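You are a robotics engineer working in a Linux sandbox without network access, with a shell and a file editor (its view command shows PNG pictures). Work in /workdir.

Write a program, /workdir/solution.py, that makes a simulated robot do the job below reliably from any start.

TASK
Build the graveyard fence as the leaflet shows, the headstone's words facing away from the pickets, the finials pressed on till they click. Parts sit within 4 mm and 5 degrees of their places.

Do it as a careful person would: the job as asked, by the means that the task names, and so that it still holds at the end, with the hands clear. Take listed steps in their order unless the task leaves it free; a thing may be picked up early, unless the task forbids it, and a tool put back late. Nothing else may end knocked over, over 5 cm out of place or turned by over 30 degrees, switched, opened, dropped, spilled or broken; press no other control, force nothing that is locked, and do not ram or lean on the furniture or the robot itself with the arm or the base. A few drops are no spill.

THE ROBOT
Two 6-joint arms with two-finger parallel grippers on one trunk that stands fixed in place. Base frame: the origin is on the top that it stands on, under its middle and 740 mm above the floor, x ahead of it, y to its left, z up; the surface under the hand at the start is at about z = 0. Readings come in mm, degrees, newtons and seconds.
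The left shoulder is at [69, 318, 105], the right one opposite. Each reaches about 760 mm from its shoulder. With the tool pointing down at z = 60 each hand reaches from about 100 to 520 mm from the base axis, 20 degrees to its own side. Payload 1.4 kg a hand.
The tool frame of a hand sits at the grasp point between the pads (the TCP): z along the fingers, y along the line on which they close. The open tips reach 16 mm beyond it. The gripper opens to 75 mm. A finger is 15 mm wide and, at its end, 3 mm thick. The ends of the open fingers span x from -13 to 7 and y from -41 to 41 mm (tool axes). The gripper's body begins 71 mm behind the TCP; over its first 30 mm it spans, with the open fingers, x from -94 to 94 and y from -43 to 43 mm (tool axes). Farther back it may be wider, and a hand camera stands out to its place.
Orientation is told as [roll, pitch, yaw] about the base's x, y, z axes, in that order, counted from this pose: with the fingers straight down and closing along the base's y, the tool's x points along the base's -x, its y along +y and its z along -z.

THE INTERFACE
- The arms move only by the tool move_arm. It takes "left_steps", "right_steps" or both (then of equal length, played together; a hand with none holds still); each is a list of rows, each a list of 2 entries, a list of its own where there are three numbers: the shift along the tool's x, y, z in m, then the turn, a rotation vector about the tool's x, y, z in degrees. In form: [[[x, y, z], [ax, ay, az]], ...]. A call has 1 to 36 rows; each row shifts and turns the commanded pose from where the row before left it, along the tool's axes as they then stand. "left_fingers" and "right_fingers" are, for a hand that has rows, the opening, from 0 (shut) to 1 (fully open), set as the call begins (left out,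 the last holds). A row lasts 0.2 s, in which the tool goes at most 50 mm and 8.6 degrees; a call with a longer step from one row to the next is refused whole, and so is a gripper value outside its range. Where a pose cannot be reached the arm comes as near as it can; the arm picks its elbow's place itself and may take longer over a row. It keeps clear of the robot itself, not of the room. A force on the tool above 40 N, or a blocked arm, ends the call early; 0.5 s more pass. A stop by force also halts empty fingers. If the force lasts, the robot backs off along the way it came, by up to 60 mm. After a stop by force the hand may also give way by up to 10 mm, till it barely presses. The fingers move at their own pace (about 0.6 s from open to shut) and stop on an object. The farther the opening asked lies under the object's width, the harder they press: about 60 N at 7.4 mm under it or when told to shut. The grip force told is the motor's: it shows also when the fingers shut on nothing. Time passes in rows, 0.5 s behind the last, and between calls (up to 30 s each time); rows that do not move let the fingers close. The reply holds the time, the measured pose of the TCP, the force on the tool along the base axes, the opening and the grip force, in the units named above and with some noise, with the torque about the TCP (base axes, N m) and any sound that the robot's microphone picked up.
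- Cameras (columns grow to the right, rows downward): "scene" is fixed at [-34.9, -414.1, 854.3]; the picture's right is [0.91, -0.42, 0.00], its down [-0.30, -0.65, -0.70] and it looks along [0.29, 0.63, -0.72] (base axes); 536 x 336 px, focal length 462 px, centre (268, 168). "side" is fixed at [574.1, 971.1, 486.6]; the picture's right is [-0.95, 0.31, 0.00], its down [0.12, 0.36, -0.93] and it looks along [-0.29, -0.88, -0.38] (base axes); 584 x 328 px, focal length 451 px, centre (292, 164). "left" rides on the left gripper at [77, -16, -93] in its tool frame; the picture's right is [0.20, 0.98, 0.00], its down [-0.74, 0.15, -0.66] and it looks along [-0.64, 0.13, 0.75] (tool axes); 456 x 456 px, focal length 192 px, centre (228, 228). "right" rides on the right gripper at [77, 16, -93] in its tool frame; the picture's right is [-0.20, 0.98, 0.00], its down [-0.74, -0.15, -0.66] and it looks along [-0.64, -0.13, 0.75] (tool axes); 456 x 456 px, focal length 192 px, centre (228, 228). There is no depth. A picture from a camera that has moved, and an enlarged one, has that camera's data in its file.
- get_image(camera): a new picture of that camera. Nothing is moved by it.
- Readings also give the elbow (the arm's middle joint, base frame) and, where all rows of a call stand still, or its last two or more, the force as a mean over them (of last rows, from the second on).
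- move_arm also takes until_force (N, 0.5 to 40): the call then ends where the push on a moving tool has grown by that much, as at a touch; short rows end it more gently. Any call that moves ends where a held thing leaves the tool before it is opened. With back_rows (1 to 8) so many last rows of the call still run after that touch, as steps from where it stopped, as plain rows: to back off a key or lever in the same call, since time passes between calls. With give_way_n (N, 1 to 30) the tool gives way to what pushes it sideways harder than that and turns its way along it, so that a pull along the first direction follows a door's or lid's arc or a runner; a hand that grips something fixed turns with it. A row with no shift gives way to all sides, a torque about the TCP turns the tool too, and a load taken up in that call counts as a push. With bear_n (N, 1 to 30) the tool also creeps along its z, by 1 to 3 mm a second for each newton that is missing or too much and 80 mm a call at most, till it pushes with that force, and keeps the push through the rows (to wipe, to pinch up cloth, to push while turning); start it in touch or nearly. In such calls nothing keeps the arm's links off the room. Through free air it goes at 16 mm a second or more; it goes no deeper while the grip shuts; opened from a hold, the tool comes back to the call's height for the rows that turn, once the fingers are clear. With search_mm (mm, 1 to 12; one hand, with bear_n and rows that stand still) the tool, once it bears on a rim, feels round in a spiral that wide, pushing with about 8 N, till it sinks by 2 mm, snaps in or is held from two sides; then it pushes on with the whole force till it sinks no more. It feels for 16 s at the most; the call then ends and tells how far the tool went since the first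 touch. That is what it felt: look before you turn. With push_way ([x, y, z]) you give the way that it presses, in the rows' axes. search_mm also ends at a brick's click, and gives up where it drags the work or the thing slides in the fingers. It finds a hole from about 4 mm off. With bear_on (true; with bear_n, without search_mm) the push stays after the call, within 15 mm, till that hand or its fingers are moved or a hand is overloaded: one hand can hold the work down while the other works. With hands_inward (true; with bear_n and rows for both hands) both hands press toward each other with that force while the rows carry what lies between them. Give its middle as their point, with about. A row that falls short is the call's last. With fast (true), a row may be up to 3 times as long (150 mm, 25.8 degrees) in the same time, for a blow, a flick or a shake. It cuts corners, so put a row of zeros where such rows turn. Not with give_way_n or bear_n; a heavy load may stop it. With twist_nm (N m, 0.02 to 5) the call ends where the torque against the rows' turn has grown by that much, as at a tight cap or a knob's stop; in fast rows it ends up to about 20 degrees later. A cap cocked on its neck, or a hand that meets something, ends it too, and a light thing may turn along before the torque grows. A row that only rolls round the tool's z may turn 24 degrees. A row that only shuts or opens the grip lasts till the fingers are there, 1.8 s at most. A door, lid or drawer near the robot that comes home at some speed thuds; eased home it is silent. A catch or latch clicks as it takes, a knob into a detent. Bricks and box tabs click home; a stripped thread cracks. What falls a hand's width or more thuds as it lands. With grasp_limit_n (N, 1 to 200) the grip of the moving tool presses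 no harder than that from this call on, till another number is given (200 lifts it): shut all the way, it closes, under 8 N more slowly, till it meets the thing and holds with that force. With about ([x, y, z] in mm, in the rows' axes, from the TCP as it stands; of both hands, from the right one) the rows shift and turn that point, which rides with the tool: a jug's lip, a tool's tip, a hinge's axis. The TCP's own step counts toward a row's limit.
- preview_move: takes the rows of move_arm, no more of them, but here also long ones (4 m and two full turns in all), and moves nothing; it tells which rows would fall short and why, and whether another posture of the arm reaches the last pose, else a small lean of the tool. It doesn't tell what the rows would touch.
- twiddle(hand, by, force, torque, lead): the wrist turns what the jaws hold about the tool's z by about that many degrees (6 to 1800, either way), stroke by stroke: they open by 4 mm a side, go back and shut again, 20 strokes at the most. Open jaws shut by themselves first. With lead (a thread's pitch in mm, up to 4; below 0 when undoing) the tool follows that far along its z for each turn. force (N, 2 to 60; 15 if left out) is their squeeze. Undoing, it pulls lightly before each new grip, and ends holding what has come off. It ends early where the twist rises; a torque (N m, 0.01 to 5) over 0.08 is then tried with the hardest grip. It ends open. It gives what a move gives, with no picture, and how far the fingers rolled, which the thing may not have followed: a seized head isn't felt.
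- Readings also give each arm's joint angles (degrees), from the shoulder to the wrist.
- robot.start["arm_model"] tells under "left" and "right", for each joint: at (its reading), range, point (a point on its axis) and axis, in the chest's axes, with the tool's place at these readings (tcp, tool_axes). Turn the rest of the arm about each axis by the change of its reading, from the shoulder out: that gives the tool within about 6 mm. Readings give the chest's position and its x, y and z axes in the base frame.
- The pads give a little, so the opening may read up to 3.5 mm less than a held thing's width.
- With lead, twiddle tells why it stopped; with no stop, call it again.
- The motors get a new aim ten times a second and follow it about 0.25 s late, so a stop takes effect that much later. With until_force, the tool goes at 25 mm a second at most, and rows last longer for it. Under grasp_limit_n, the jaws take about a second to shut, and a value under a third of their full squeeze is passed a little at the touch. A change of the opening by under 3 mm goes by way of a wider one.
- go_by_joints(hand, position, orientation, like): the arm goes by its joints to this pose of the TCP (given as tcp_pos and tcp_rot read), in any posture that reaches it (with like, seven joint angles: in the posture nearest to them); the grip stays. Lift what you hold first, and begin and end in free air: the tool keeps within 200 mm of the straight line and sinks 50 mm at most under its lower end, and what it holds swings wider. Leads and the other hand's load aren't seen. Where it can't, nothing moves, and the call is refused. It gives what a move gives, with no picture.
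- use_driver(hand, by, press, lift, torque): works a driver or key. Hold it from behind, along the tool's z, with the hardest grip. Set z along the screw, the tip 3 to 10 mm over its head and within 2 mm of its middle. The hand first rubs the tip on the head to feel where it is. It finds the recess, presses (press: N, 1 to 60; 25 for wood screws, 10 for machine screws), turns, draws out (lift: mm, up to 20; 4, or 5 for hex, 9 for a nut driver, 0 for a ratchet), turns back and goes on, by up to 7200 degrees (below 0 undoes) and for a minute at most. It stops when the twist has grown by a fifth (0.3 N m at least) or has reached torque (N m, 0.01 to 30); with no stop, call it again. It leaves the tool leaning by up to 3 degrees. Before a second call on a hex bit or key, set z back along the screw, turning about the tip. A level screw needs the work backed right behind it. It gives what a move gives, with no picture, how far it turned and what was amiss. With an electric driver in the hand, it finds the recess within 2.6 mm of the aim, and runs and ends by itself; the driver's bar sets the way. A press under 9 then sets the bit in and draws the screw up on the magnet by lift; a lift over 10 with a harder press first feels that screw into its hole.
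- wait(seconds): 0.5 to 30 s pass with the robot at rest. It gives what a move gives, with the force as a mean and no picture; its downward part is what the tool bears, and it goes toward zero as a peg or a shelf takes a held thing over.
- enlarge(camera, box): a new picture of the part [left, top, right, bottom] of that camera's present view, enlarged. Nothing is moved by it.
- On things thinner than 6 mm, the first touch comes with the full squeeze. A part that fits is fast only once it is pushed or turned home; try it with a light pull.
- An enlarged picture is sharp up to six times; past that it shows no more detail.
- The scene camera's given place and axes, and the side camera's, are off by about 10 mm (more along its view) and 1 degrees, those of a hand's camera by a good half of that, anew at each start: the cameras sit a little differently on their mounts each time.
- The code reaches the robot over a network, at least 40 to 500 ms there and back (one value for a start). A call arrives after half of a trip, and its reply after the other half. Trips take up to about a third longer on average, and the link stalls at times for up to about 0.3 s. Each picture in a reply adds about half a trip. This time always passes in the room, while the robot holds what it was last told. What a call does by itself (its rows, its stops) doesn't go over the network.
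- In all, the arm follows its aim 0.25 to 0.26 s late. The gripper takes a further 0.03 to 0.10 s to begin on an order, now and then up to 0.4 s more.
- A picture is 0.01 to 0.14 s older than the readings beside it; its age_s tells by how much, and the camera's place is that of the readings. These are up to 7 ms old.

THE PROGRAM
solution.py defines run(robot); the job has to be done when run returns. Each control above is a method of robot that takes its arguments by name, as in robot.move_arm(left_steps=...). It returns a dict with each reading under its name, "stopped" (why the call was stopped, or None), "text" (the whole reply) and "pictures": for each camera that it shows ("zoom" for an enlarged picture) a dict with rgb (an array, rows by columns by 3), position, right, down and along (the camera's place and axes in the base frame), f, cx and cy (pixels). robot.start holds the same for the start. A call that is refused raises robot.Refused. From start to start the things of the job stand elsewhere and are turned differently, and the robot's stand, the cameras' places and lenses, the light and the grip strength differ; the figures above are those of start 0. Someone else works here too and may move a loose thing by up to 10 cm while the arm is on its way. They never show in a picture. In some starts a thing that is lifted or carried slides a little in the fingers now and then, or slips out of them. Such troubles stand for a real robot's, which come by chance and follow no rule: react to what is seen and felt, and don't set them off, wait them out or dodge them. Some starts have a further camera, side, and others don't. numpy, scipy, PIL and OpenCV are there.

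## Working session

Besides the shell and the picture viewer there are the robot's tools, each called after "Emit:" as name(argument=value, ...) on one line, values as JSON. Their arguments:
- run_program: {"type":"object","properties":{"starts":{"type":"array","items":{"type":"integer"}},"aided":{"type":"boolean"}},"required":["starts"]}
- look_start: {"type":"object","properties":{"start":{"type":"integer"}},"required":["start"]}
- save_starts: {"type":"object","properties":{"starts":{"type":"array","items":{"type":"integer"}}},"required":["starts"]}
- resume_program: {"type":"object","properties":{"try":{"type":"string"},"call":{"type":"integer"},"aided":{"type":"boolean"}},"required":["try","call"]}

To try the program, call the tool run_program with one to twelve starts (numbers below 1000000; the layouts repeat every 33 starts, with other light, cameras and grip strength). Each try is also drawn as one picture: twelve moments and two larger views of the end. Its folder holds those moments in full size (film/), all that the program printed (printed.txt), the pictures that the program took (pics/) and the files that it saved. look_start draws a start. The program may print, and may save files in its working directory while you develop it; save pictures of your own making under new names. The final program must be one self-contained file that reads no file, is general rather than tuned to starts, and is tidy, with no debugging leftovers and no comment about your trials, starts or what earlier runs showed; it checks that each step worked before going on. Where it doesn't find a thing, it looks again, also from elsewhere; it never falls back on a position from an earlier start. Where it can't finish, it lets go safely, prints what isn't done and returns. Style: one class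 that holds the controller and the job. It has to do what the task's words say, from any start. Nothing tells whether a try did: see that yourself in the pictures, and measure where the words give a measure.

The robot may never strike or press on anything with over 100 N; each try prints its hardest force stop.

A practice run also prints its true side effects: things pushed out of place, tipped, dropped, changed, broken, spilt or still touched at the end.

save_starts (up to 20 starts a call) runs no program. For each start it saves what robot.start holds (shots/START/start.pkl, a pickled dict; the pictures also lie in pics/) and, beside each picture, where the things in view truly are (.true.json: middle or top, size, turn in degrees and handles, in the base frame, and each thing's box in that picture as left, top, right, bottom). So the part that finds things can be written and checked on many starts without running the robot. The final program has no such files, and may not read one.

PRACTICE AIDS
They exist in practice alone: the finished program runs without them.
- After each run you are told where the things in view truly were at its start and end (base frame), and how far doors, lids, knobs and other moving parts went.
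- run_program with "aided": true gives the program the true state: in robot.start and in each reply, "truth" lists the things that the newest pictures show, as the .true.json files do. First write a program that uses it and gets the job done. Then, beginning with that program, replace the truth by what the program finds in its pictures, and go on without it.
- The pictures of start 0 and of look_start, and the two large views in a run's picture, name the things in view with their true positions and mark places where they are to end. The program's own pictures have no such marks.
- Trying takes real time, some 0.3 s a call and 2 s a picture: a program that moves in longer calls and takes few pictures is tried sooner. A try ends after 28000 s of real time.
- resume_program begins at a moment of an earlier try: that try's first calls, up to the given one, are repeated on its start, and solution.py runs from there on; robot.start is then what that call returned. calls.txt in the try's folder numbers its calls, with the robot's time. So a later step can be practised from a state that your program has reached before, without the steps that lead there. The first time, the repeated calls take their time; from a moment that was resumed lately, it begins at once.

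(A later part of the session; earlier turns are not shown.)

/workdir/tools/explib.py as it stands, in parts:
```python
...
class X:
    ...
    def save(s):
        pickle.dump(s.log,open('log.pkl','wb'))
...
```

Emit:
run_program(starts=[759,760,761,762,763,764,765,767,768,769,770])

```text
start 759: the program ran to its end; ended at 688 s after 490 calls; force stops 0; side effects: none; picture: runs/061_start759/film.png
truly, at the start (base frame, mm): short picket middle [222.0, 403.0, 74.0], turned -90.0 degrees; tall picket middle [278.0, 403.0, 89.0], turned -90.0 degrees; tall picket middle [278.0, 347.0, 89.0], turned -90.0 degrees; short picket middle [222.0, 347.0, 74.0], turned -90.0 degrees; fence cross rail middle [383.0, 285.0, 6.0], turned 59.0 degrees; small headstone middle [330.0, -35.0, 44.0], turned -90.0 degrees; finial middle [229.0, -25.0, 24.0], turned 98.0 degrees; finial middle [348.0, 100.0, 24.0], turned -2.0 degrees; finial middle [156.0, 230.0, 24.0], turned 46.0 degrees; finial middle [430.0, -66.0, 24.0], turned -124.0 degrees; bat head middle [312.0, -173.0, 25.0], turned -150.0 degrees; bat body middle [257.0, -385.0, 42.0], turned -180.0 degrees; right bat wing middle [234.0, -226.0, 8.0], turned 180.0 degrees; bat leaflet middle [614.0, -385.0, 133.0], turned -90.0 degrees
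truly, at the end (base frame, mm): short picket middle [256.0, 260.0, 80.0], turned -149.0 degrees; tall picket middle [256.0, 200.0, 95.0], turned -151.0 degrees; tall picket middle [256.0, 140.0, 95.0], turned -152.0 degrees; short picket middle [256.0, 80.0, 80.0], turned -179.0 degrees; fence cross rail middle [256.0, 170.0, 116.0], turned -90.0 degrees; small headstone middle [216.0, 170.0, 50.0], turned -90.0 degrees; finial middle [256.0, 80.0, 157.0], turned 115.0 degrees; finial middle [256.0, 200.0, 187.0], turned 62.0 degrees; finial middle [256.0, 140.0, 187.0], turned 35.0 degrees; finial middle [256.0, 260.0, 157.0], turned -95.0 degrees; bat body middle [257.0, -385.0, 42.0], turned -180.0 degrees
Setback: stopped in row 13 (left hand): the held thing left the tool; the commanded pose is now the measured one
The fence is built.

start 760: the program ran to its end; ended at 643 s after 468 calls; force stops 0; side effects: none; picture: runs/061_start760/film.png
truly, at the start (base frame, mm): short picket middle [222.0, 453.0, 74.0], turned -90.0 degrees; tall picket middle [278.0, 453.0, 89.0], turned -90.0 degrees; tall picket middle [278.0, 397.0, 89.0], turned -90.0 degrees; short picket middle [222.0, 397.0, 74.0], turned -90.0 degrees; fence cross rail middle [400.0, 384.0, 6.0], turned -78.0 degrees; small headstone middle [330.0, 15.0, 44.0], turned -90.0 degrees; finial middle [209.0, 31.0, 24.0], turned 125.0 degrees; finial middle [84.0, 150.0, 24.0], turned -74.0 degrees; finial middle [147.0, 6.0, 24.0], turned 159.0 degrees; finial middle [344.0, 182.0, 24.0], turned 67.0 degrees; bat body middle [257.0, -335.0, 42.0], turned -180.0 degrees; bat leaflet middle [614.0, -335.0, 133.0], turned -90.0 degrees; bat head middle [312.0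, -123.0, 25.0], turned -150.0 degrees; right bat wing middle [234.0, -176.0, 8.0], turned 180.0 degrees
truly, at the end (base frame, mm): short picket middle [256.0, 310.0, 80.0], turned -153.0 degrees; tall picket middle [256.0, 250.0, 95.0], turned -135.0 degrees; tall picket middle [256.0, 190.0, 95.0], turned -132.0 degrees; short picket middle [256.0, 130.0, 80.0], turned -135.0 degrees; fence cross rail middle [257.0, 220.0, 116.0], turned -90.0 degrees; small headstone middle [216.0, 220.0, 50.0], turned -90.0 degrees; finial middle [256.0, 310.0, 157.0], turned -162.0 degrees; finial middle [256.0, 190.0, 187.0], turned -21.0 degrees; finial middle [256.0, 130.0, 157.0], turned -170.0 degrees; finial middle [256.0, 250.0, 187.0], turned 147.0 degrees
The fence is built.

start 761: the program ran to its end; ended at 688 s after 469 calls; force stops 0; side effects: none; picture: runs/061_start761/film.png
truly, at the start (base frame, mm): short picket middle [222.0, 353.0, 74.0], turned -90.0 degrees; tall picket middle [278.0, 353.0, 89.0], turned -90.0 degrees; tall picket middle [278.0, 298.0, 89.0], turned -81.0 degrees; short picket middle [222.0, 297.0, 74.0], turned -90.0 degrees; fence cross rail middle [377.0, 102.0, 6.0], turned -114.0 degrees; small headstone middle [330.0, -85.0, 44.0], turned -90.0 degrees; finial middle [410.0, -132.0, 24.0], turned -86.0 degrees; finial middle [159.0, 52.0, 24.0], turned -94.0 degrees; finial middle [150.0, 1.0, 24.0], turned -59.0 degrees; finial middle [419.0, -43.0, 24.0], turned 101.0 degrees; bat head middle [312.0, -223.0, 25.0], turned -150.0 degrees; fence leaflet middle [581.0, 237.0, 133.0], turned -96.0 degrees; right bat wing middle [234.0, -277.0, 8.0], turned 180.0 degrees; bat body middle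 [257.0, -435.0, 42.0], turned 180.0 degrees; bat leaflet middle [614.0, -435.0, 133.0], turned -90.0 degrees
truly, at the end (base frame, mm): short picket middle [256.0, 210.0, 80.0], turned -166.0 degrees; tall picket middle [256.0, 150.0, 95.0], turned -148.0 degrees; tall picket middle [256.0, 90.0, 95.0], turned -156.0 degrees; short picket middle [256.0, 30.0, 80.0], turned -118.0 degrees; fence cross rail middle [256.0, 119.0, 116.0], turned -91.0 degrees; small headstone middle [216.0, 120.0, 50.0], turned -89.0 degrees; finial middle [256.0, 210.0, 157.0], turned -55.0 degrees; finial middle [256.0, 150.0, 187.0], turned -98.0 degrees; finial middle [256.0, 30.0, 157.0], turned -41.0 degrees; finial middle [256.0, 90.0, 187.0], turned 100.0 degrees; bat body middle [257.0, -435.0, 42.0], turned 180.0 degrees; bat leaflet middle [614.0, -435.0, 133.0], turned -90.0 degrees
The fence is built.

start 762: the program ran to its end; ended at 821 s after 503 calls; force stops 0; side effects: none; picture: runs/061_start762/film.png
truly, at the start (base frame, mm): short picket middle [222.0, 353.0, 74.0], turned -90.0 degrees; tall picket middle [278.0, 353.0, 89.0], turned -90.0 degrees; tall picket middle [278.0, 298.0, 89.0], turned -81.0 degrees; short picket middle [222.0, 297.0, 74.0], turned -90.0 degrees; fence cross rail middle [317.0, 134.0, 6.0], turned -90.0 degrees; small headstone middle [330.0, -85.0, 44.0], turned -90.0 degrees; finial middle [381.0, 77.0, 24.0], turned -90.0 degrees; finial middle [140.0, 28.0, 24.0], turned 91.0 degrees; finial middle [154.0, -92.0, 24.0], turned 55.0 degrees; finial middle [269.0, -152.0, 24.0], turned -82.0 degrees; bat head middle [312.0, -223.0, 25.0], turned -150.0 degrees; fence leaflet middle [585.0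, 236.0, 133.0], turned -103.0 degrees; right bat wing middle [234.0, -277.0, 8.0], turned 180.0 degrees; bat body middle [257.0, -435.0, 42.0], turned 180.0 degrees; bat leaflet middle [614.0, -435.0, 133.0], turned -90.0 degrees
truly, at the end (base frame, mm): short picket middle [256.0, 210.0, 80.0], turned -170.0 degrees; tall picket middle [256.0, 150.0, 95.0], turned -147.0 degrees; tall picket middle [256.0, 90.0, 95.0], turned -139.0 degrees; short picket middle [256.0, 30.0, 80.0], turned -164.0 degrees; fence cross rail middle [256.0, 120.0, 116.0], turned -90.0 degrees; small headstone middle [216.0, 120.0, 50.0], turned -90.0 degrees; finial middle [256.0, 150.0, 187.0], turned -44.0 degrees; finial middle [256.0, 90.0, 187.0], turned 29.0 degrees; finial middle [256.0, 30.0, 157.0], turned 69.0 degrees; finial middle [256.0, 210.0, 157.0], turned -49.0 degrees; bat body middle [257.0, -435.0, 42.0], turned 180.0 degrees
Setback: rail is not where it was
Setback: stopped in row 9 (left hand): the held thing left the tool; the commanded pose is now the measured one
The fence is built.

start 763: the program ran to its end; ended at 602 s after 413 calls; force stops 0; side effects: none; picture: runs/061_start763/film.png
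truly, at the start (base frame, mm): short picket middle [222.0, 453.0, 74.0], turned -90.0 degrees; tall picket middle [278.0, 453.0, 89.0], turned -90.0 degrees; tall picket middle [278.0, 397.0, 89.0], turned -90.0 degrees; short picket middle [222.0, 397.0, 74.0], turned -90.0 degrees; fence cross rail middle [365.0, 181.0, 6.0], turned 58.0 degrees; small headstone middle [330.0, 15.0, 44.0], turned -90.0 degrees; finial middle [136.0, 192.0, 24.0], turned -111.0 degrees; finial middle [384.0, -18.0, 24.0], turned -141.0 degrees; finial middle [143.0, 115.0, 24.0], turned -146.0 degrees; finial middle [113.0, 67.0, 24.0], turned -24.0 degrees; bat body middle [257.0, -335.0, 42.0], turned -180.0 degrees; bat leaflet middle [614.0, -335.0, 133.0], turned -90.0 degrees; bat head middle [312.0, -123.0, 25.0], turned -150.0 degrees; right bat wing middle [234.0, -176.0, 8.0], turned 180.0 degrees
truly, at the end (base frame, mm): short picket middle [256.0, 310.0, 80.0], turned -151.0 degrees; tall picket middle [256.0, 250.0, 95.0], turned -119.0 degrees; tall picket middle [256.0, 190.0, 95.0], turned -134.0 degrees; short picket middle [256.0, 130.0, 80.0], turned 178.0 degrees; fence cross rail middle [256.0, 219.0, 116.0], turned -90.0 degrees; small headstone middle [216.0, 220.0, 50.0], turned -89.0 degrees; finial middle [256.0, 310.0, 157.0], turned -112.0 degrees; finial middle [256.0, 130.0, 157.0], turned -157.0 degrees; finial middle [256.0, 190.0, 187.0], turned -159.0 degrees; finial middle [256.0, 250.0, 187.0], turned 6.0 degrees
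The fence is built.

start 764: the program ran to its end; ended at 797 s after 468 calls; force stops 0; side effects: none; picture: runs/061_start764/film.png
truly, at the start (base frame, mm): short picket middle [222.0, 453.0, 74.0], turned -90.0 degrees; tall picket middle [278.0, 453.0, 89.0], turned -90.0 degrees; tall picket middle [278.0, 397.0, 89.0], turned -90.0 degrees; short picket middle [222.0, 397.0, 74.0], turned -90.0 degrees; fence cross rail middle [398.0, 358.0, 6.0], turned 96.0 degrees; small headstone middle [330.0, 15.0, 44.0], turned -90.0 degrees; finial middle [541.0, 64.0, 24.0], turned 0.0 degrees; finial middle [132.0, 43.0, 24.0], turned 30.0 degrees; finial middle [321.0, 260.0, 24.0], turned 99.0 degrees; finial middle [130.0, 187.0, 24.0], turned -141.0 degrees; bat body middle [257.0, -335.0, 42.0], turned -180.0 degrees; bat leaflet middle [614.0, -335.0, 133.0], turned -90.0 degrees; bat head middle [312.0, -123.0, 25.0], turned -150.0 degrees; right bat wing middle [234.0, -176.0, 8.0], turned 180.0 degrees
truly, at the end (base frame, mm): short picket middle [256.0, 310.0, 80.0], turned -152.0 degrees; tall picket middle [256.0, 250.0, 95.0], turned -123.0 degrees; tall picket middle [256.0, 190.0, 95.0], turned -131.0 degrees; short picket middle [256.0, 130.0, 80.0], turned 177.0 degrees; fence cross rail middle [256.0, 219.0, 116.0], turned -91.0 degrees; small headstone middle [216.0, 220.0, 50.0], turned -90.0 degrees; finial middle [256.0, 250.0, 187.0], turned -60.0 degrees; finial middle [256.0, 130.0, 157.0], turned 62.0 degrees; finial middle [256.0, 310.0, 157.0], turned -170.0 degrees; finial middle [256.0, 190.0, 187.0], turned -170.0 degrees
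The fence is built.

start 765: the program ran to its end; ended at 694 s after 457 calls; force stops 0; side effects: none; picture: runs/061_start765/film.png
truly, at the start (base frame, mm): short picket middle [222.0, 453.0, 74.0], turned -90.0 degrees; tall picket middle [278.0, 453.0, 89.0], turned -90.0 degrees; tall picket middle [278.0, 397.0, 89.0], turned -90.0 degrees; short picket middle [222.0, 397.0, 74.0], turned -90.0 degrees; fence cross rail middle [228.0, 524.0, 6.0], turned 8.0 degrees; small headstone middle [330.0, 15.0, 44.0], turned -90.0 degrees; finial middle [122.0, 217.0, 24.0], turned -15.0 degrees; finial middle [112.0, 78.0, 24.0], turned 145.0 degrees; finial middle [380.0, 210.0, 24.0], turned 36.0 degrees; finial middle [407.0, -60.0, 24.0], turned -41.0 degrees; bat body middle [257.0, -335.0, 42.0], turned -180.0 degrees; bat leaflet middle [614.0, -335.0, 133.0], turned -90.0 degrees; bat head middle [312.0, -123.0, 25.0], turned -150.0 degrees; right bat wing middle [234.0, -176.0, 8.0], turned 180.0 degrees
truly, at the end (base frame, mm): short picket middle [256.0, 310.0, 80.0], turned -153.0 degrees; tall picket middle [256.0, 250.0, 95.0], turned -133.0 degrees; tall picket middle [256.0, 190.0, 95.0], turned -135.0 degrees; short picket middle [256.0, 130.0, 80.0], turned 167.0 degrees; fence cross rail middle [256.0, 221.0, 116.0], turned -90.0 degrees; small headstone middle [216.0, 220.0, 50.0], turned -90.0 degrees; finial middle [256.0, 310.0, 157.0], turned -3.0 degrees; finial middle [256.0, 190.0, 187.0], turned -152.0 degrees; finial middle [256.0, 250.0, 187.0], turned 101.0 degrees; finial middle [256.0, 130.0, 157.0], turned -42.0 degrees
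The fence is built.

start 767: the program ran to its end; ended at 2778 s after 1667 calls; force stops 0; side effects: none; picture: runs/061_start767/film.png
truly, at the start (base frame, mm): short picket middle [222.0, 453.0, 74.0], turned -90.0 degrees; tall picket middle [278.0, 453.0, 89.0], turned -90.0 degrees; tall picket middle [278.0, 397.0, 89.0], turned -90.0 degrees; short picket middle [222.0, 397.0, 74.0], turned -90.0 degrees; fence cross rail middle [367.0, 234.0, 6.0], turned 92.0 degrees; small headstone middle [330.0, 15.0, 44.0], turned -90.0 degrees; finial middle [44.0, 97.0, 24.0], turned 178.0 degrees; finial middle [105.0, -29.0, 24.0], turned -118.0 degrees; finial middle [137.0, 186.0, 24.0], turned 108.0 degrees; finial middle [205.0, -35.0, 24.0], turned -41.0 degrees; bat body middle [257.0, -335.0, 42.0], turned -180.0 degrees; bat leaflet middle [614.0, -335.0, 133.0], turned -90.0 degrees; bat head middle [312.0, -123.0, 25.0], turned -150.0 degrees; right bat wing middle [234.0, -176.0, 8.0], turned 180.0 degrees
truly, at the end (base frame, mm): short picket middle [256.0, 310.0, 80.0], turned -171.0 degrees; tall picket middle [256.0, 250.0, 95.0], turned -135.0 degrees; tall picket middle [256.0, 190.0, 95.0], turned -133.0 degrees; short picket middle [256.0, 130.0, 80.0], turned 180.0 degrees; fence cross rail middle [256.0, 219.0, 116.0], turned -90.0 degrees; small headstone middle [216.0, 220.0, 50.0], turned -89.0 degrees; finial middle [256.0, 250.0, 187.0], turned -57.0 degrees; finial middle [256.0, 130.0, 157.0], turned -47.0 degrees; finial middle [-50.0, 78.0, 11.0], turned 122.0 degrees; finial middle [256.0, 310.0, 157.0], turned 36.0 degrees
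Setback: stone is not held well
Setback: finial 2 is not where it was
Setback: stone can't be reached
Setback: stopped in row 6 (right hand): the held thing left the tool; the commanded pose is now the measured one
Setback: stone does not go in
Setback: stopped in row 11 (left hand): the held thing left the tool; the commanded pose is now the measured one
Setback: finial 2 was not found
Setback: finial 2 was not found
Setback: finial 2 was not found
Not done: finial 2

start 768: the program ran to its end; ended at 754 s after 426 calls; force stops 0; side effects: none; picture: runs/061_start768/film.png
truly, at the start (base frame, mm): short picket middle [222.0, 353.0, 74.0], turned -90.0 degrees; tall picket middle [278.0, 353.0, 89.0], turned -90.0 degrees; tall picket middle [278.0, 298.0, 89.0], turned -81.0 degrees; short picket middle [222.0, 297.0, 74.0], turned -90.0 degrees; fence cross rail middle [420.0, 18.0, 6.0], turned 89.0 degrees; small headstone middle [330.0, -85.0, 44.0], turned -90.0 degrees; finial middle [202.0, -66.0, 24.0], turned -152.0 degrees; finial middle [336.0, 216.0, 24.0], turned 32.0 degrees; finial middle [124.0, 123.0, 24.0], turned -160.0 degrees; finial middle [72.0, -105.0, 24.0], turned 171.0 degrees; bat head middle [312.0, -223.0, 25.0], turned -150.0 degrees; right bat wing middle [234.0, -277.0, 8.0], turned 180.0 degrees; bat body middle [257.0, -435.0, 42.0], turned 180.0 degrees; fence leaflet middle [602.0, 169.0, 133.0], turned -96.0 degrees; bat leaflet middle [614.0, -435.0, 133.0], turned -90.0 degrees
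truly, at the end (base frame, mm): short picket middle [256.0, 210.0, 80.0], turned -164.0 degrees; tall picket middle [256.0, 150.0, 95.0], turned -136.0 degrees; tall picket middle [256.0, 90.0, 95.0], turned -142.0 degrees; short picket middle [256.0, 30.0, 80.0], turned -148.0 degrees; fence cross rail middle [257.0, 119.0, 116.0], turned 90.0 degrees; small headstone middle [216.0, 120.0, 50.0], turned -90.0 degrees; finial middle [256.0, 210.0, 157.0], turned -108.0 degrees; finial middle [256.0, 150.0, 187.0], turned 77.0 degrees; finial middle [256.0, 90.0, 187.0], turned -86.0 degrees; finial middle [256.0, 30.0, 157.0], turned -126.0 degrees; bat body middle [257.0, -435.0, 42.0], turned 180.0 degrees
The fence is built.

start 769: the program ran to its end; ended at 764 s after 500 calls; force stops 0; side effects: none; picture: runs/061_start769/film.png
truly, at the start (base frame, mm): short picket middle [222.0, 353.0, 74.0], turned -90.0 degrees; tall picket middle [278.0, 353.0, 89.0], turned -90.0 degrees; tall picket middle [278.0, 297.0, 89.0], turned -81.0 degrees; short picket middle [222.0, 297.0, 74.0], turned -90.0 degrees; fence cross rail middle [329.0, 146.0, 6.0], turned -87.0 degrees; small headstone middle [330.0, -85.0, 44.0], turned -90.0 degrees; finial middle [400.0, 114.0, 24.0], turned -16.0 degrees; finial middle [87.0, -103.0, 24.0], turned -38.0 degrees; finial middle [134.0, 209.0, 24.0], turned 99.0 degrees; finial middle [419.0, -64.0, 24.0], turned 73.0 degrees; bat head middle [312.0, -223.0, 25.0], turned -150.0 degrees; right bat wing middle [234.0, -277.0, 8.0], turned 180.0 degrees; bat body middle [257.0, -435.0, 42.0], turned 180.0 degrees; bat leaflet middle [614.0, -435.0, 133.0], turned -90.0 degrees; fence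 leaflet middle [599.0, 42.0, 133.0], turned -93.0 degrees
truly, at the end (base frame, mm): short picket middle [256.0, 210.0, 80.0], turned -162.0 degrees; tall picket middle [256.0, 150.0, 95.0], turned -152.0 degrees; tall picket middle [256.0, 90.0, 95.0], turned -140.0 degrees; short picket middle [256.0, 30.0, 80.0], turned -167.0 degrees; fence cross rail middle [257.0, 119.0, 116.0], turned -90.0 degrees; small headstone middle [216.0, 120.0, 50.0], turned -89.0 degrees; finial middle [256.0, 150.0, 187.0], turned 0.0 degrees; finial middle [256.0, 30.0, 157.0], turned -6.0 degrees; finial middle [256.0, 90.0, 187.0], turned 5.0 degrees; finial middle [256.0, 210.0, 157.0], turned 86.0 degrees; bat body middle [257.0, -435.0, 42.0], turned 180.0 degrees
The fence is built.

start 770: the program ran to its end; ended at 594 s after 424 calls; force stops 0; side effects: none; picture: runs/061_start770/film.png
truly, at the start (base frame, mm): short picket middle [222.0, 353.0, 74.0], turned -90.0 degrees; tall picket middle [278.0, 353.0, 89.0], turned -90.0 degrees; tall picket middle [278.0, 298.0, 89.0], turned -81.0 degrees; short picket middle [222.0, 297.0, 74.0], turned -90.0 degrees; fence cross rail middle [398.0, 77.0, 6.0], turned 88.0 degrees; small headstone middle [330.0, -85.0, 44.0], turned -90.0 degrees; finial middle [102.0, 82.0, 24.0], turned 153.0 degrees; finial middle [145.0, 149.0, 24.0], turned -49.0 degrees; finial middle [189.0, -85.0, 24.0], turned 129.0 degrees; finial middle [240.0, -125.0, 24.0], turned 25.0 degrees; bat head middle [312.0, -223.0, 25.0], turned -150.0 degrees; right bat wing middle [234.0, -277.0, 8.0], turned 180.0 degrees; bat body middle [257.0, -435.0, 42.0], turned 180.0 degrees; bat leaflet middle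 [614.0, -435.0, 133.0], turned -90.0 degrees; fence leaflet middle [583.0, 40.0, 133.0], turned -82.0 degrees
truly, at the end (base frame, mm): short picket middle [256.0, 210.0, 80.0], turned -164.0 degrees; tall picket middle [256.0, 150.0, 95.0], turned -150.0 degrees; tall picket middle [256.0, 90.0, 95.0], turned -141.0 degrees; short picket middle [256.0, 30.0, 80.0], turned -165.0 degrees; fence cross rail middle [256.0, 119.0, 116.0], turned 90.0 degrees; small headstone middle [216.0, 120.0, 50.0], turned -90.0 degrees; finial middle [256.0, 90.0, 187.0], turned -147.0 degrees; finial middle [256.0, 150.0, 187.0], turned -66.0 degrees; finial middle [256.0, 210.0, 157.0], turned -172.0 degrees; finial middle [256.0, 30.0, 157.0], turned 51.0 degrees; bat body middle [257.0, -435.0, 42.0], turned 180.0 degrees
The fence is built.
```

View /workdir/runs/061_start767/film.png

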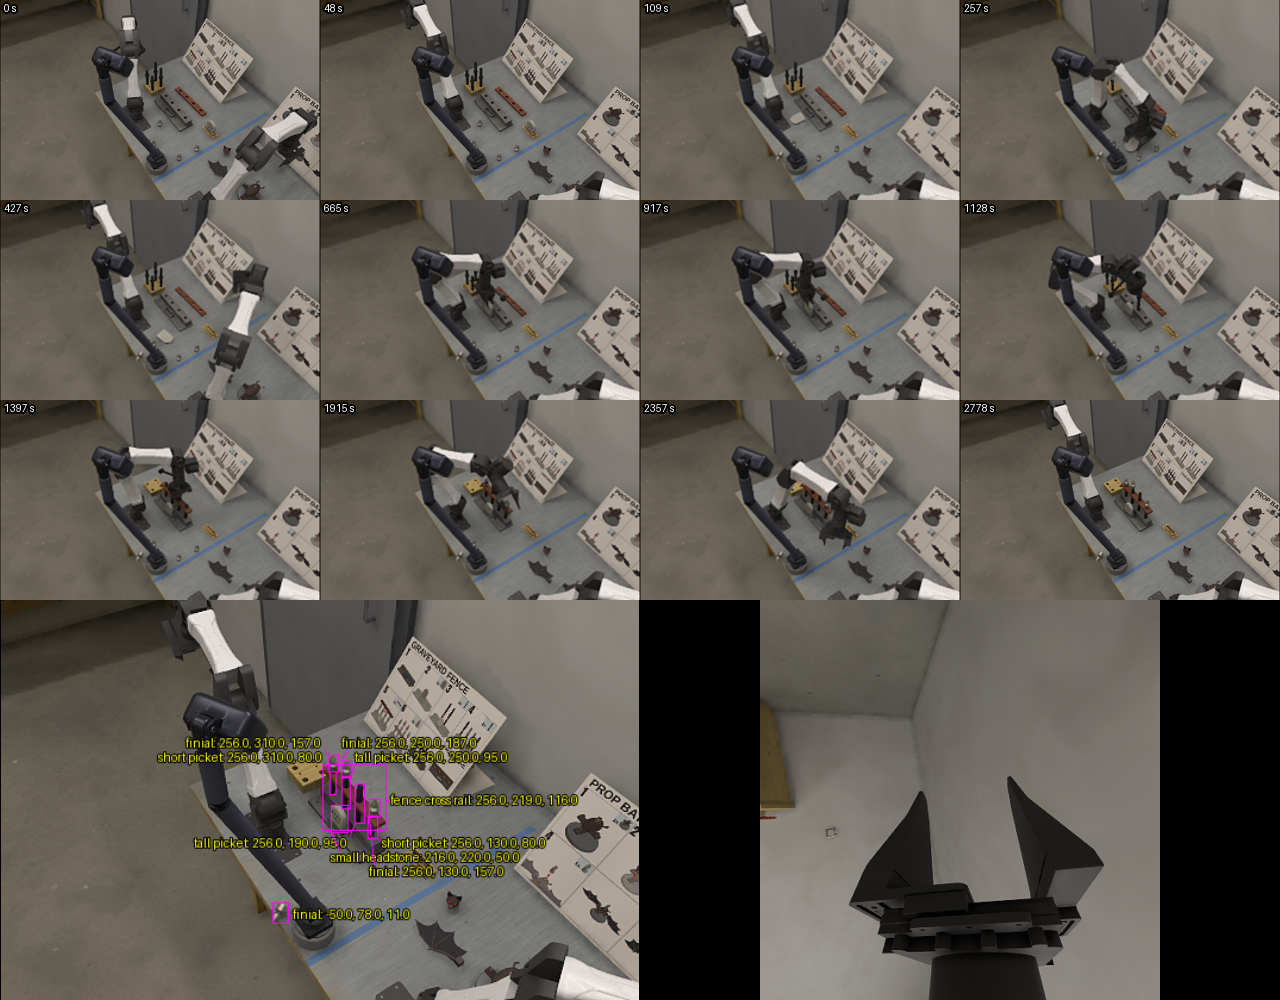

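```bash
cd /workdir; grep -n go_by_joints runs/061_start767/calls.txt | cut -d: -f2 | tr '\n' ';'; echo; ls runs/061_start767/pics | grep png | wc -l; ls runs/061_start767/pics | grep png | head -150 | tr '\n' ' '; grep -n "def track" -A48 solution.py
```

```text
56 93.6 s go_by_joints;90 155.9 s go_by_joints;241 381.4 s go_by_joints;272 451.0 s go_by_joints;630 1014.3 s go_by_joints;871 1316.8 s go_by_joints;1067 1634.6 s go_by_joints;1139 1788.3 s go_by_joints;1199 1906.1 s go_by_joints;1305 2093.0 s go_by_joints;1370 2219.9 s go_by_joints;1453 2359.4 s go_by_joints;1518 2482.1 s go_by_joints;1594 2623.7 s go_by_joints;1658 2766.4 s go_by_joints;
705
000_left.png 000_right.png 000_scene.png 000_side.png 005_scene.png 006_zoom.png 008_side.png 009_zoom.png 010_zoom.png 011_zoom.png 012_zoom.png 013_zoom.png 018_left.png 022_left.png 025_left.png 029_scene.png 030_side.png 031_zoom.png 032_zoom.png 033_zoom.png 034_zoom.png 035_zoom.png 036_zoom.png 037_zoom.png 038_zoom.png 044_left.png 045_zoom.png 046_zoom.png 051_left.png 062_left.png 063_zoom.png 064_zoom.png 074_zoom.png 075_zoom.png 076_zoom.png 078_zoom.png 079_zoom.png 084_left.png 087_left.png 088_left.png 093_left.png 094_zoom.png 095_zoom.png 1003_left.png 1010_left.png 1011_zoom.png 1014_left.png 1017_left.png 1025_left.png 1026_zoom.png 1027_zoom.png 102_left.png 1030_left.png 1031_zoom.png 1032_zoom.png 1037_left.png 103_zoom.png 1044_left.png 1047_left.png 104_zoom.png 1052_left.png 105_zoom.png 1060_left.png 1061_zoom.png 1062_zoom.png 1065_zoom.png 1066_zoom.png 1067_zoom.png 1068_zoom.png 106_zoom.png 1072_left.png 1075_left.png 1078_left.png 1079_zoom.png 107_zoom.png 1080_zoom.png 1083_left.png 1084_zoom.png 1085_zoom.png 1086_zoom.png 1087_zoom.png 1089_zoom.png 1090_zoom.png 1093_left.png 1094_zoom.png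 1095_zoom.png 1096_zoom.png 1097_zoom.png 1098_zoom.png 1099_zoom.png 1100_zoom.png 1103_left.png 1106_left.png 1109_left.png 1112_left.png 1115_left.png 1118_left.png 111_left.png 1121_left.png 1124_left.png 112_left.png 1130_zoom.png 1131_zoom.png 1132_zoom.png 1133_zoom.png 1137_left.png 1140_left.png 1143_left.png 1144_zoom.png 1145_zoom.png 1146_zoom.png 1147_zoom.png 1150_left.png 1151_zoom.png 1152_zoom.png 1153_zoom.png 1154_zoom.png 1155_zoom.png 1156_zoom.png 1159_left.png 1160_zoom.png 1161_zoom.png 1162_zoom.png 1163_zoom.png 1164_zoom.png 1165_zoom.png 116_left.png 1170_left.png 1171_zoom.png 1172_zoom.png 1173_zoom.png 1174_zoom.png 1177_left.png 117_zoom.png 1180_left.png 1183_left.png 1186_left.png 1189_left.png 118_zoom.png 1192_left.png 1195_left.png 1198_left.png 1203_zoom.png 1204_zoom.png 1205_zoom.png 1206_zoom.png 1211_left.png 1214_left.png 1217_left.png 1218_zoom.png 1165:    def track(self, name, cells=TABLE, count=8):
1166-        """Looks for a part that may lie anyhow. One picture leaves open how far off and how steep
1167-        it is; a second one from elsewhere settles that."""
1168-        kind = name.split()[0]
1169-        body = SHAPES[kind]
1170-        for first, part in self.views(cells, count):
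1171-            self.orient(first)
1172-            self.detect(first, [name], part[:0])
1173-            if name in self.things:
1174-                return True
1175-            blanked = self.unexplained(first)
1176-            for lead in self.leads(first, name, part):
1177-                middle = carry(lead, body["middle"])
1178-                sight = unit(middle - first["eye"][:3, 3])
1179-                face = unit(np.cross(lead[:3, np.argmax(body["high"] - body["low"])], sight))
1180-                frame = pose(np.c_[face, np.cross(sight, face), sight], middle)
1181-                points = np.concatenate([carry(lead, body["skin"][::5]) - k * sight
1182-                                         for k in (0, 20, 50, 110)])
1183-                for second, _ in self.views(points, 2, face):
1184-                    self.orient(second)
1185-                    place = self.triangulate([blanked, self.unexplained(second)], kind, lead, frame)
1186-                    if place is not None and self.admit(second, name, place):
1187-                        return True
1188-        return False
1189-
1190-    def read_words(self):
1191-        """Turns the headstone's frame so that its words lie on the side of -x."""
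1192-        patch = lattice([7.5], span(19, 1), np.arange(28, 60))
1193-        beside = carry(self.state["stone"], lattice((-9, 9), (-28, 28), (20, 60)))
1194-        for picture, _ in self.views(beside, 3, self.state["stone"][:3, 0]):
1195-            self.loosen("stone", NUDGED)
1196-            share = self.orient(picture).get("stone", [0])[0]
1197-            sight = unit(carry(inv(self.state["stone"]), picture["eye"][:3, 3]) - [0, 0, 44])
1198-            points = carry(self.state["stone"], patch * [np.sign(sight[0]), 1, 1])
1199-            others = {name: body for name, body in self.bodies().items() if name != "stone"}
1200-            if share > 0.6 and abs(sight[0]) > 0.2 and self.in_sight(picture, points, others).all():
1201-                pixels = project(picture, carry(inv(picture["eye"]), points))[None]
1202-                dark, usual = np.percentile(sample(picture["layers"], pixels)[..., 0], (6, 70))
1203-                lettered, blank = dark < 0.8 * usual, dark > 0.9 * usual
1204-                if lettered or blank:
1205-                    if lettered == (sight[0] > 0):
1206-                        self.put("stone", self.state["stone"] @ turn(2, 180), NUDGED)
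1207-                    self.words_known = True
1208-                    return
1209-        self.forget("stone")
1210-        raise RuntimeError("the headstone's words can't be seen")
1211-
1212-    def survey(self):
1213-        """Finds the kit, and brings the cameras and the working arm into line with it."""
```

```bash
cd /workdir && grep -n "^TABLE\|TABLE =" solution.py; grep -n "def around" -A8 solution.py; sed -n 1040,1072p runs/061_start767/calls.txt | tr '\n' ';'; cat > /tmp/m.py <<'E'
from PIL import Image, ImageDraw
d='/workdir/runs/061_start767/pics/'
import os
names=sorted([n for n in os.listdir(d) if n.endswith('png') and 1040<=int(n.split('_')[0])<=1100], key=lambda n:int(n.split('_')[0]))
W=260
im=Image.new('RGB',(W*6,W*((len(names)+5)//6)))
for i,n in enumerate(names):
    a=Image.open(d+n).convert('RGB'); a.thumbnail((W,W)); ImageDraw.Draw(a).text((3,3),n,fill=(255,255,0)); im.paste(a,(W*(i%6),W*(i//6)))
im.save('/workdir/v/m767.png')
E
tools/py /tmp/m.py 2>&1 || python3 /tmp/m.py
```

```text
551:TABLE = lattice(np.arange(-20, 641, 20), np.arange(-300, 701, 20), [15])  # where things are sought
575:ON_TABLE = (4, 4, 0.2, 0.1, 0.1, 4)  # a thing just found standing on the table
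1271:    def around(point, radius):
1272-        """The table's cells near a point."""
1273-        return TABLE[np.linalg.norm(TABLE[:, :2] - point[:2], axis=1) < radius]
1274-
1275-    # ------------------------------------------------------------ moving
1276-
1277-    def read(self, reply):
1278-        """Takes in the readings after a move, and notes a click of the held part."""
1279-        side, self.reply = self.side, reply
1040 1568.3 s enlarge;1041 1569.5 s enlarge;1042 1571.1 s enlarge;1043 1573.2 s preview_move;1044 1579.5 s move_arm;1045 1579.6 s get_image;1046 1582.5 s preview_move;1047 1587.8 s move_arm;1048 1587.9 s get_image;1049 1591.6 s preview_move;1050 1596.3 s move_arm;1051 1596.3 s get_image;1052 1600.3 s preview_move;1053 1607.1 s move_arm;1054 1607.2 s get_image;1055 1610.2 s preview_move;1056 1612.4 s move_arm;1057 1612.4 s get_image;1058 1614.7 s preview_move;1059 1618.8 s move_arm;1060 1618.9 s get_image;1061 1622.3 s preview_move;1062 1626.1 s move_arm;1063 1626.2 s get_image;1064 1629.2 s preview_move;1065 1632.2 s move_arm;1066 1632.3 s get_image;1067 1634.6 s go_by_joints;1068 1634.7 s preview_move;1069 1642.5 s move_arm;1070 1646.0 s move_arm;1071 1646.0 s enlarge;1072 1647.8 s enlarge;
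```

View /workdir/v/m767.png

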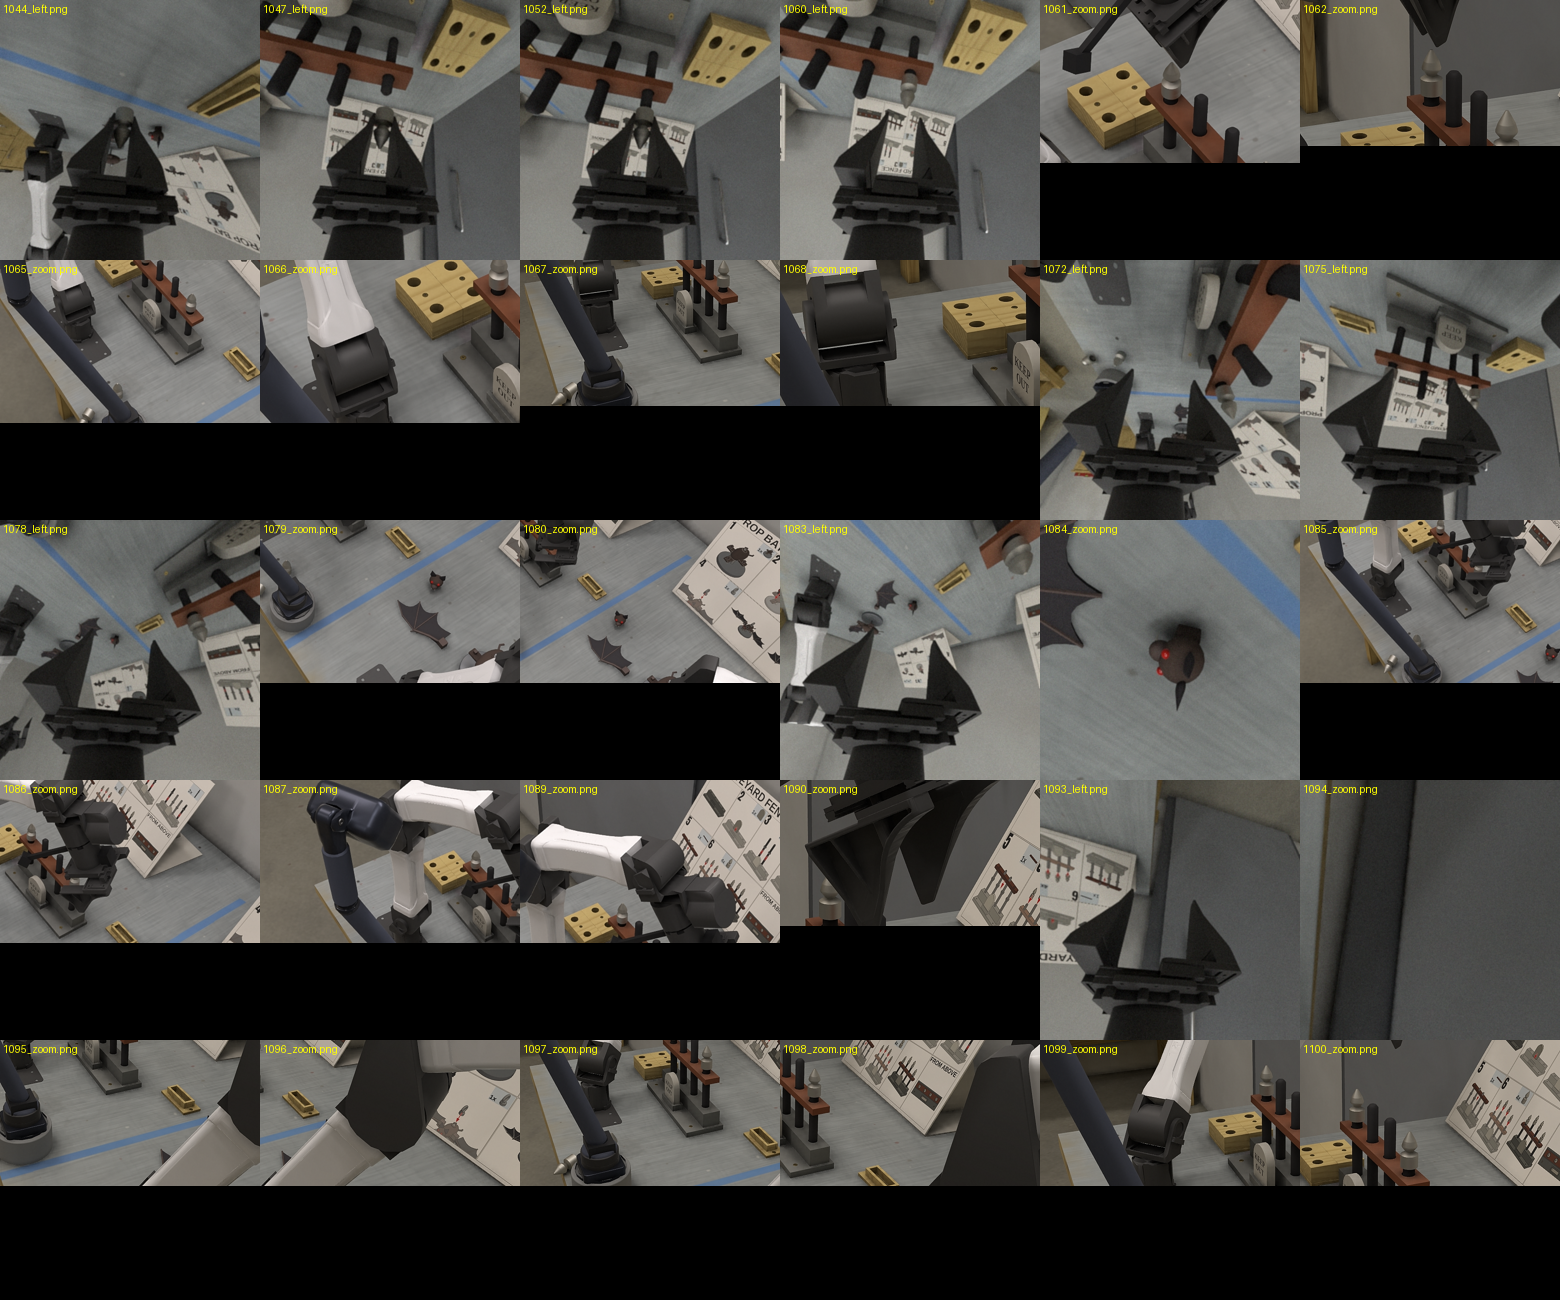

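```bash
cd /workdir && sed -i 's/1040<=int/51<=int/; s/<=1100/<=107/' /tmp/m.py && tools/py /tmp/m.py; sed -n 1040,1164p solution.py; grep -n "TABLE\b" solution.py | grep -v ON_TABLE
```

```text
        """Sees where the pole of the robot's mast stands; the arm tells that only roughly."""
        place, moves = self.bodies()["mast"][1], lattice(span(36, 2), span(10, 2), [0])
        scores = sum(self.likeness(picture, "pole", place, moves, 2) for picture in pictures)
        self.pole = shift(*moves[(scores - np.abs(moves) @ [0.003, 0.01, 0]).argmax()]) @ place

    def sockets(self, kind):
        """The poses in which the block, the holder or the fence itself may keep such a part."""
        out = [self.seat(name) for name in self.seats
               if name.split()[0] == kind and name in self.last_seen and name not in self.things]
        if kind in ("tall", "short") and "block" in self.things:
            out += [self.state["block"] @ shift(x, y, 6) for x, y in SOCKETS]
        if kind == "stone" and "holder" in self.things:
            out.append(self.state["holder"] @ shift(z=6))
        return out

    def lookout(self, cells, face=UP):
        """Joint angles from which the hand's camera sees the most of these cells, best first;
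        face is the normal of the surface that they lie in."""
        foot, found = self.state[self.side, "foot"][:3, 3], []
        bodies = {name: body for name, body in self.bodies().items() if name[0] != self.side}
        lowest = max(150, self.floor() + 30)
        for spread in np.linspace(0, 1, 600):  # the easy postures are tried first
            target = cells[self.random.integers(len(cells))]
            heading = bearing(target - foot) + self.random.normal(0, 40 + 60 * spread)
            tilt, height, slant = self.random.uniform((0, lowest, 5 - 10 * spread), (35, 290, 30))
            ahead = (height + 75 - target[2]) * np.tan(np.radians(tilt + slant)) - 77 - 1.3 * tilt
            joints = self.joints_for(shift(*target[:2], height) @ turn(2, heading) @ shift(-ahead)
                                     @ lean(0, tilt), 5)
            if len(found) == 40:
                break
            if joints is not None and self.room(joints[None], 75, (), 63)[0] > 30:
                eye = self.frames(self.side, joints)[6] @ self.state[self.side, "mount"]
                seen = self.in_sight(self.lens[self.side], cells,
                                     {**bodies, **self.arm_bodies(self.side, joints)}, eye=eye)
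                sight = cells - eye[:3, 3]
                seen &= (np.linalg.norm(sight, axis=1) < 450) & (np.abs(unit(sight) @ face) > 0.35)
                found.append((seen.mean() - effort(joints - self.joints[self.side]) / 2000,
                              joints, seen))
        return [(joints, seen) for _, joints, seen in best_first(found) if seen.any()]

    def hand_views(self, cells, count, face=UP):
        """Pictures from the hand, taken from one place after another till the cells are covered."""
        for _ in range(count):
            for joints, seen in self.lookout(cells, face)[:5] if len(cells) else ():
                if self.travel([joints], 75):
                    cells = cells[~seen]
                    yield self.snap(self.side)
                    break

    def views(self, cells, count, face=UP):
        """Pictures of these cells, each with its share of them: the fixed cameras' come first."""
        tiles = ((cells - cells.min(0)) // 340) @ [1, 10, 0]
        for camera in self.fixed:
            eye = self.eye(camera)
            shown = (in_frame(self.lens[camera], carry(inv(eye), cells))
                     & (np.abs(unit(cells - eye[:3, 3]) @ face) > 0.2))
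            for tile in np.unique(tiles):
                part = cells[(tiles == tile) & shown]
                if len(part):
                    yield self.snap(camera, np.r_[part, part + [0, 0, 70]]), part
        for picture in self.hand_views(cells, count, face):
            near = np.linalg.norm(cells - self.eye(self.side)[:3, 3], axis=1) < 520
            yield picture, cells[near]

    def search(self, names, cells=TABLE, count=8):
        """Looks for those of these things that are missing, till all are found."""
        views = self.views(cells, count)
        while not all(name in self.things for name in names):
            picture, part = next(views, (None, None))
            if picture is None:
                return False
            self.orient(picture)
            self.detect(picture, names, part)
        return True

    def unexplained(self, picture):
        """A picture with all that is known blanked out; of the things on which a part may come
        to lie, only the edges."""
        eye, (width, height), bodies = picture["eye"], picture["size"], self.bodies()
        rows, columns = np.arange(1, height, 3), np.arange(1, width, 3)
        rays = (lattice(rows, columns)[:, ::-1] - [picture["cx"], picture["cy"]]) / picture["f"]
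        far, mask = carry(eye, 2000 * np.c_[rays, np.ones(len(rays))]), np.ones(len(rays), np.uint8)
        for name, (kind, place) in bodies.items():
            if kind not in BEARERS and name != (picture["camera"], "camera"):
                mask[hidden(far, eye[:3, 3], kind, place, 10 if kind == "leaflet" else 3)] = 0
        mask = cv2.resize(mask.reshape(len(rows), -1), (width, height))
        for name, edges in self.outlines(picture, self.landmarks()).items():
            points = carry(inv(eye) @ bodies[name][1], edges[:, POINT])
            for pixel, depth in zip(project(picture, points).round().astype(int), points[:, 2]):
                cv2.circle(mask, pixel.tolist(), max(2, round(3 * picture["f"] / depth)), 0, -1)
        return dict(picture, mask=mask > 0, fields={})

    def leads(self, picture, name, cells):
        """The poses at which a picture seems to show a part that may have fallen. A guess that
        lies inside something is raised toward the camera."""
        kind, eye, guesses = name.split()[0], picture["eye"], []
        cells = cells[in_frame(picture, carry(inv(eye), cells), 0)]
        for score, place in self.sweep(self.unexplained(picture), kind, RESTS[kind], cells)[:12]:
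            rises = np.outer(np.arange(0, 100, 4), unit(eye[:3, 3] - place[:3, 3]))
            free = (shift(*rise) @ place for rise in rises if score > 0.25)
            guesses += islice((at for at in free if not self.crowded(kind, at, -3, SHOULDERS)), 1)
        out = []
        for mark, place in best_first([self.rate(picture, name, place) for place in guesses]):
            middle = carry(place, SHAPES[kind]["middle"][None, None])
            if mark > LIKELY and all(gap(middle, kind, other)[0] > 0 for other in out):
                out.append(place)
        return out[:2]

    def triangulate(self, pictures, kind, lead, frame):
        """The pose that two pictures agree on, of those that look like the lead in the first.
        The frame has its z along the first line of sight, and the part's length in its yz plane."""
        moves = lattice([0], span(30, 2.5), span(25, 2.5)) @ frame[:3, :3].T
        skin, found = SHAPES[kind]["skin"][::4], []
        for depth, angle in product((0, -50, -100, -150), span(120, 4)):
            place = frame @ shift(z=depth) @ turn(0, angle) @ inv(frame) @ lead
            one, other = (self.likeness(picture, kind, place, moves, 2.5) for picture in pictures)
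            points = carry(place, skin) + moves[:, None]
            moved = np.linalg.norm(points - carry(lead, skin), axis=2).mean(1)
            scores = ((np.minimum(one, other) + one + other) / 3 - (points[..., 2].min(1) < -3)
                      - np.minimum(moved / 150, 0.06 + moved / 2000))
            best = scores.argmax()
            found.append((scores[best], lead if moved[best] < 4 else shift(*moves[best]) @ place))
        return next((place for score, place in best_first(found)[:30]
                     if score > 0.15 and not self.crowded(kind, place, -4, SHOULDERS)), None)

551:TABLE = lattice(np.arange(-20, 641, 20), np.arange(-300, 701, 20), [15])  # where things are sought
1003:    def detect(self, picture, names, cells=TABLE):
1104:    def search(self, names, cells=TABLE, count=8):
1165:    def track(self, name, cells=TABLE, count=8):
1273:        return TABLE[np.linalg.norm(TABLE[:, :2] - point[:2], axis=1) < radius]
1380:        options, cells = [], TABLE[TABLE[:, 0] < 480]
```

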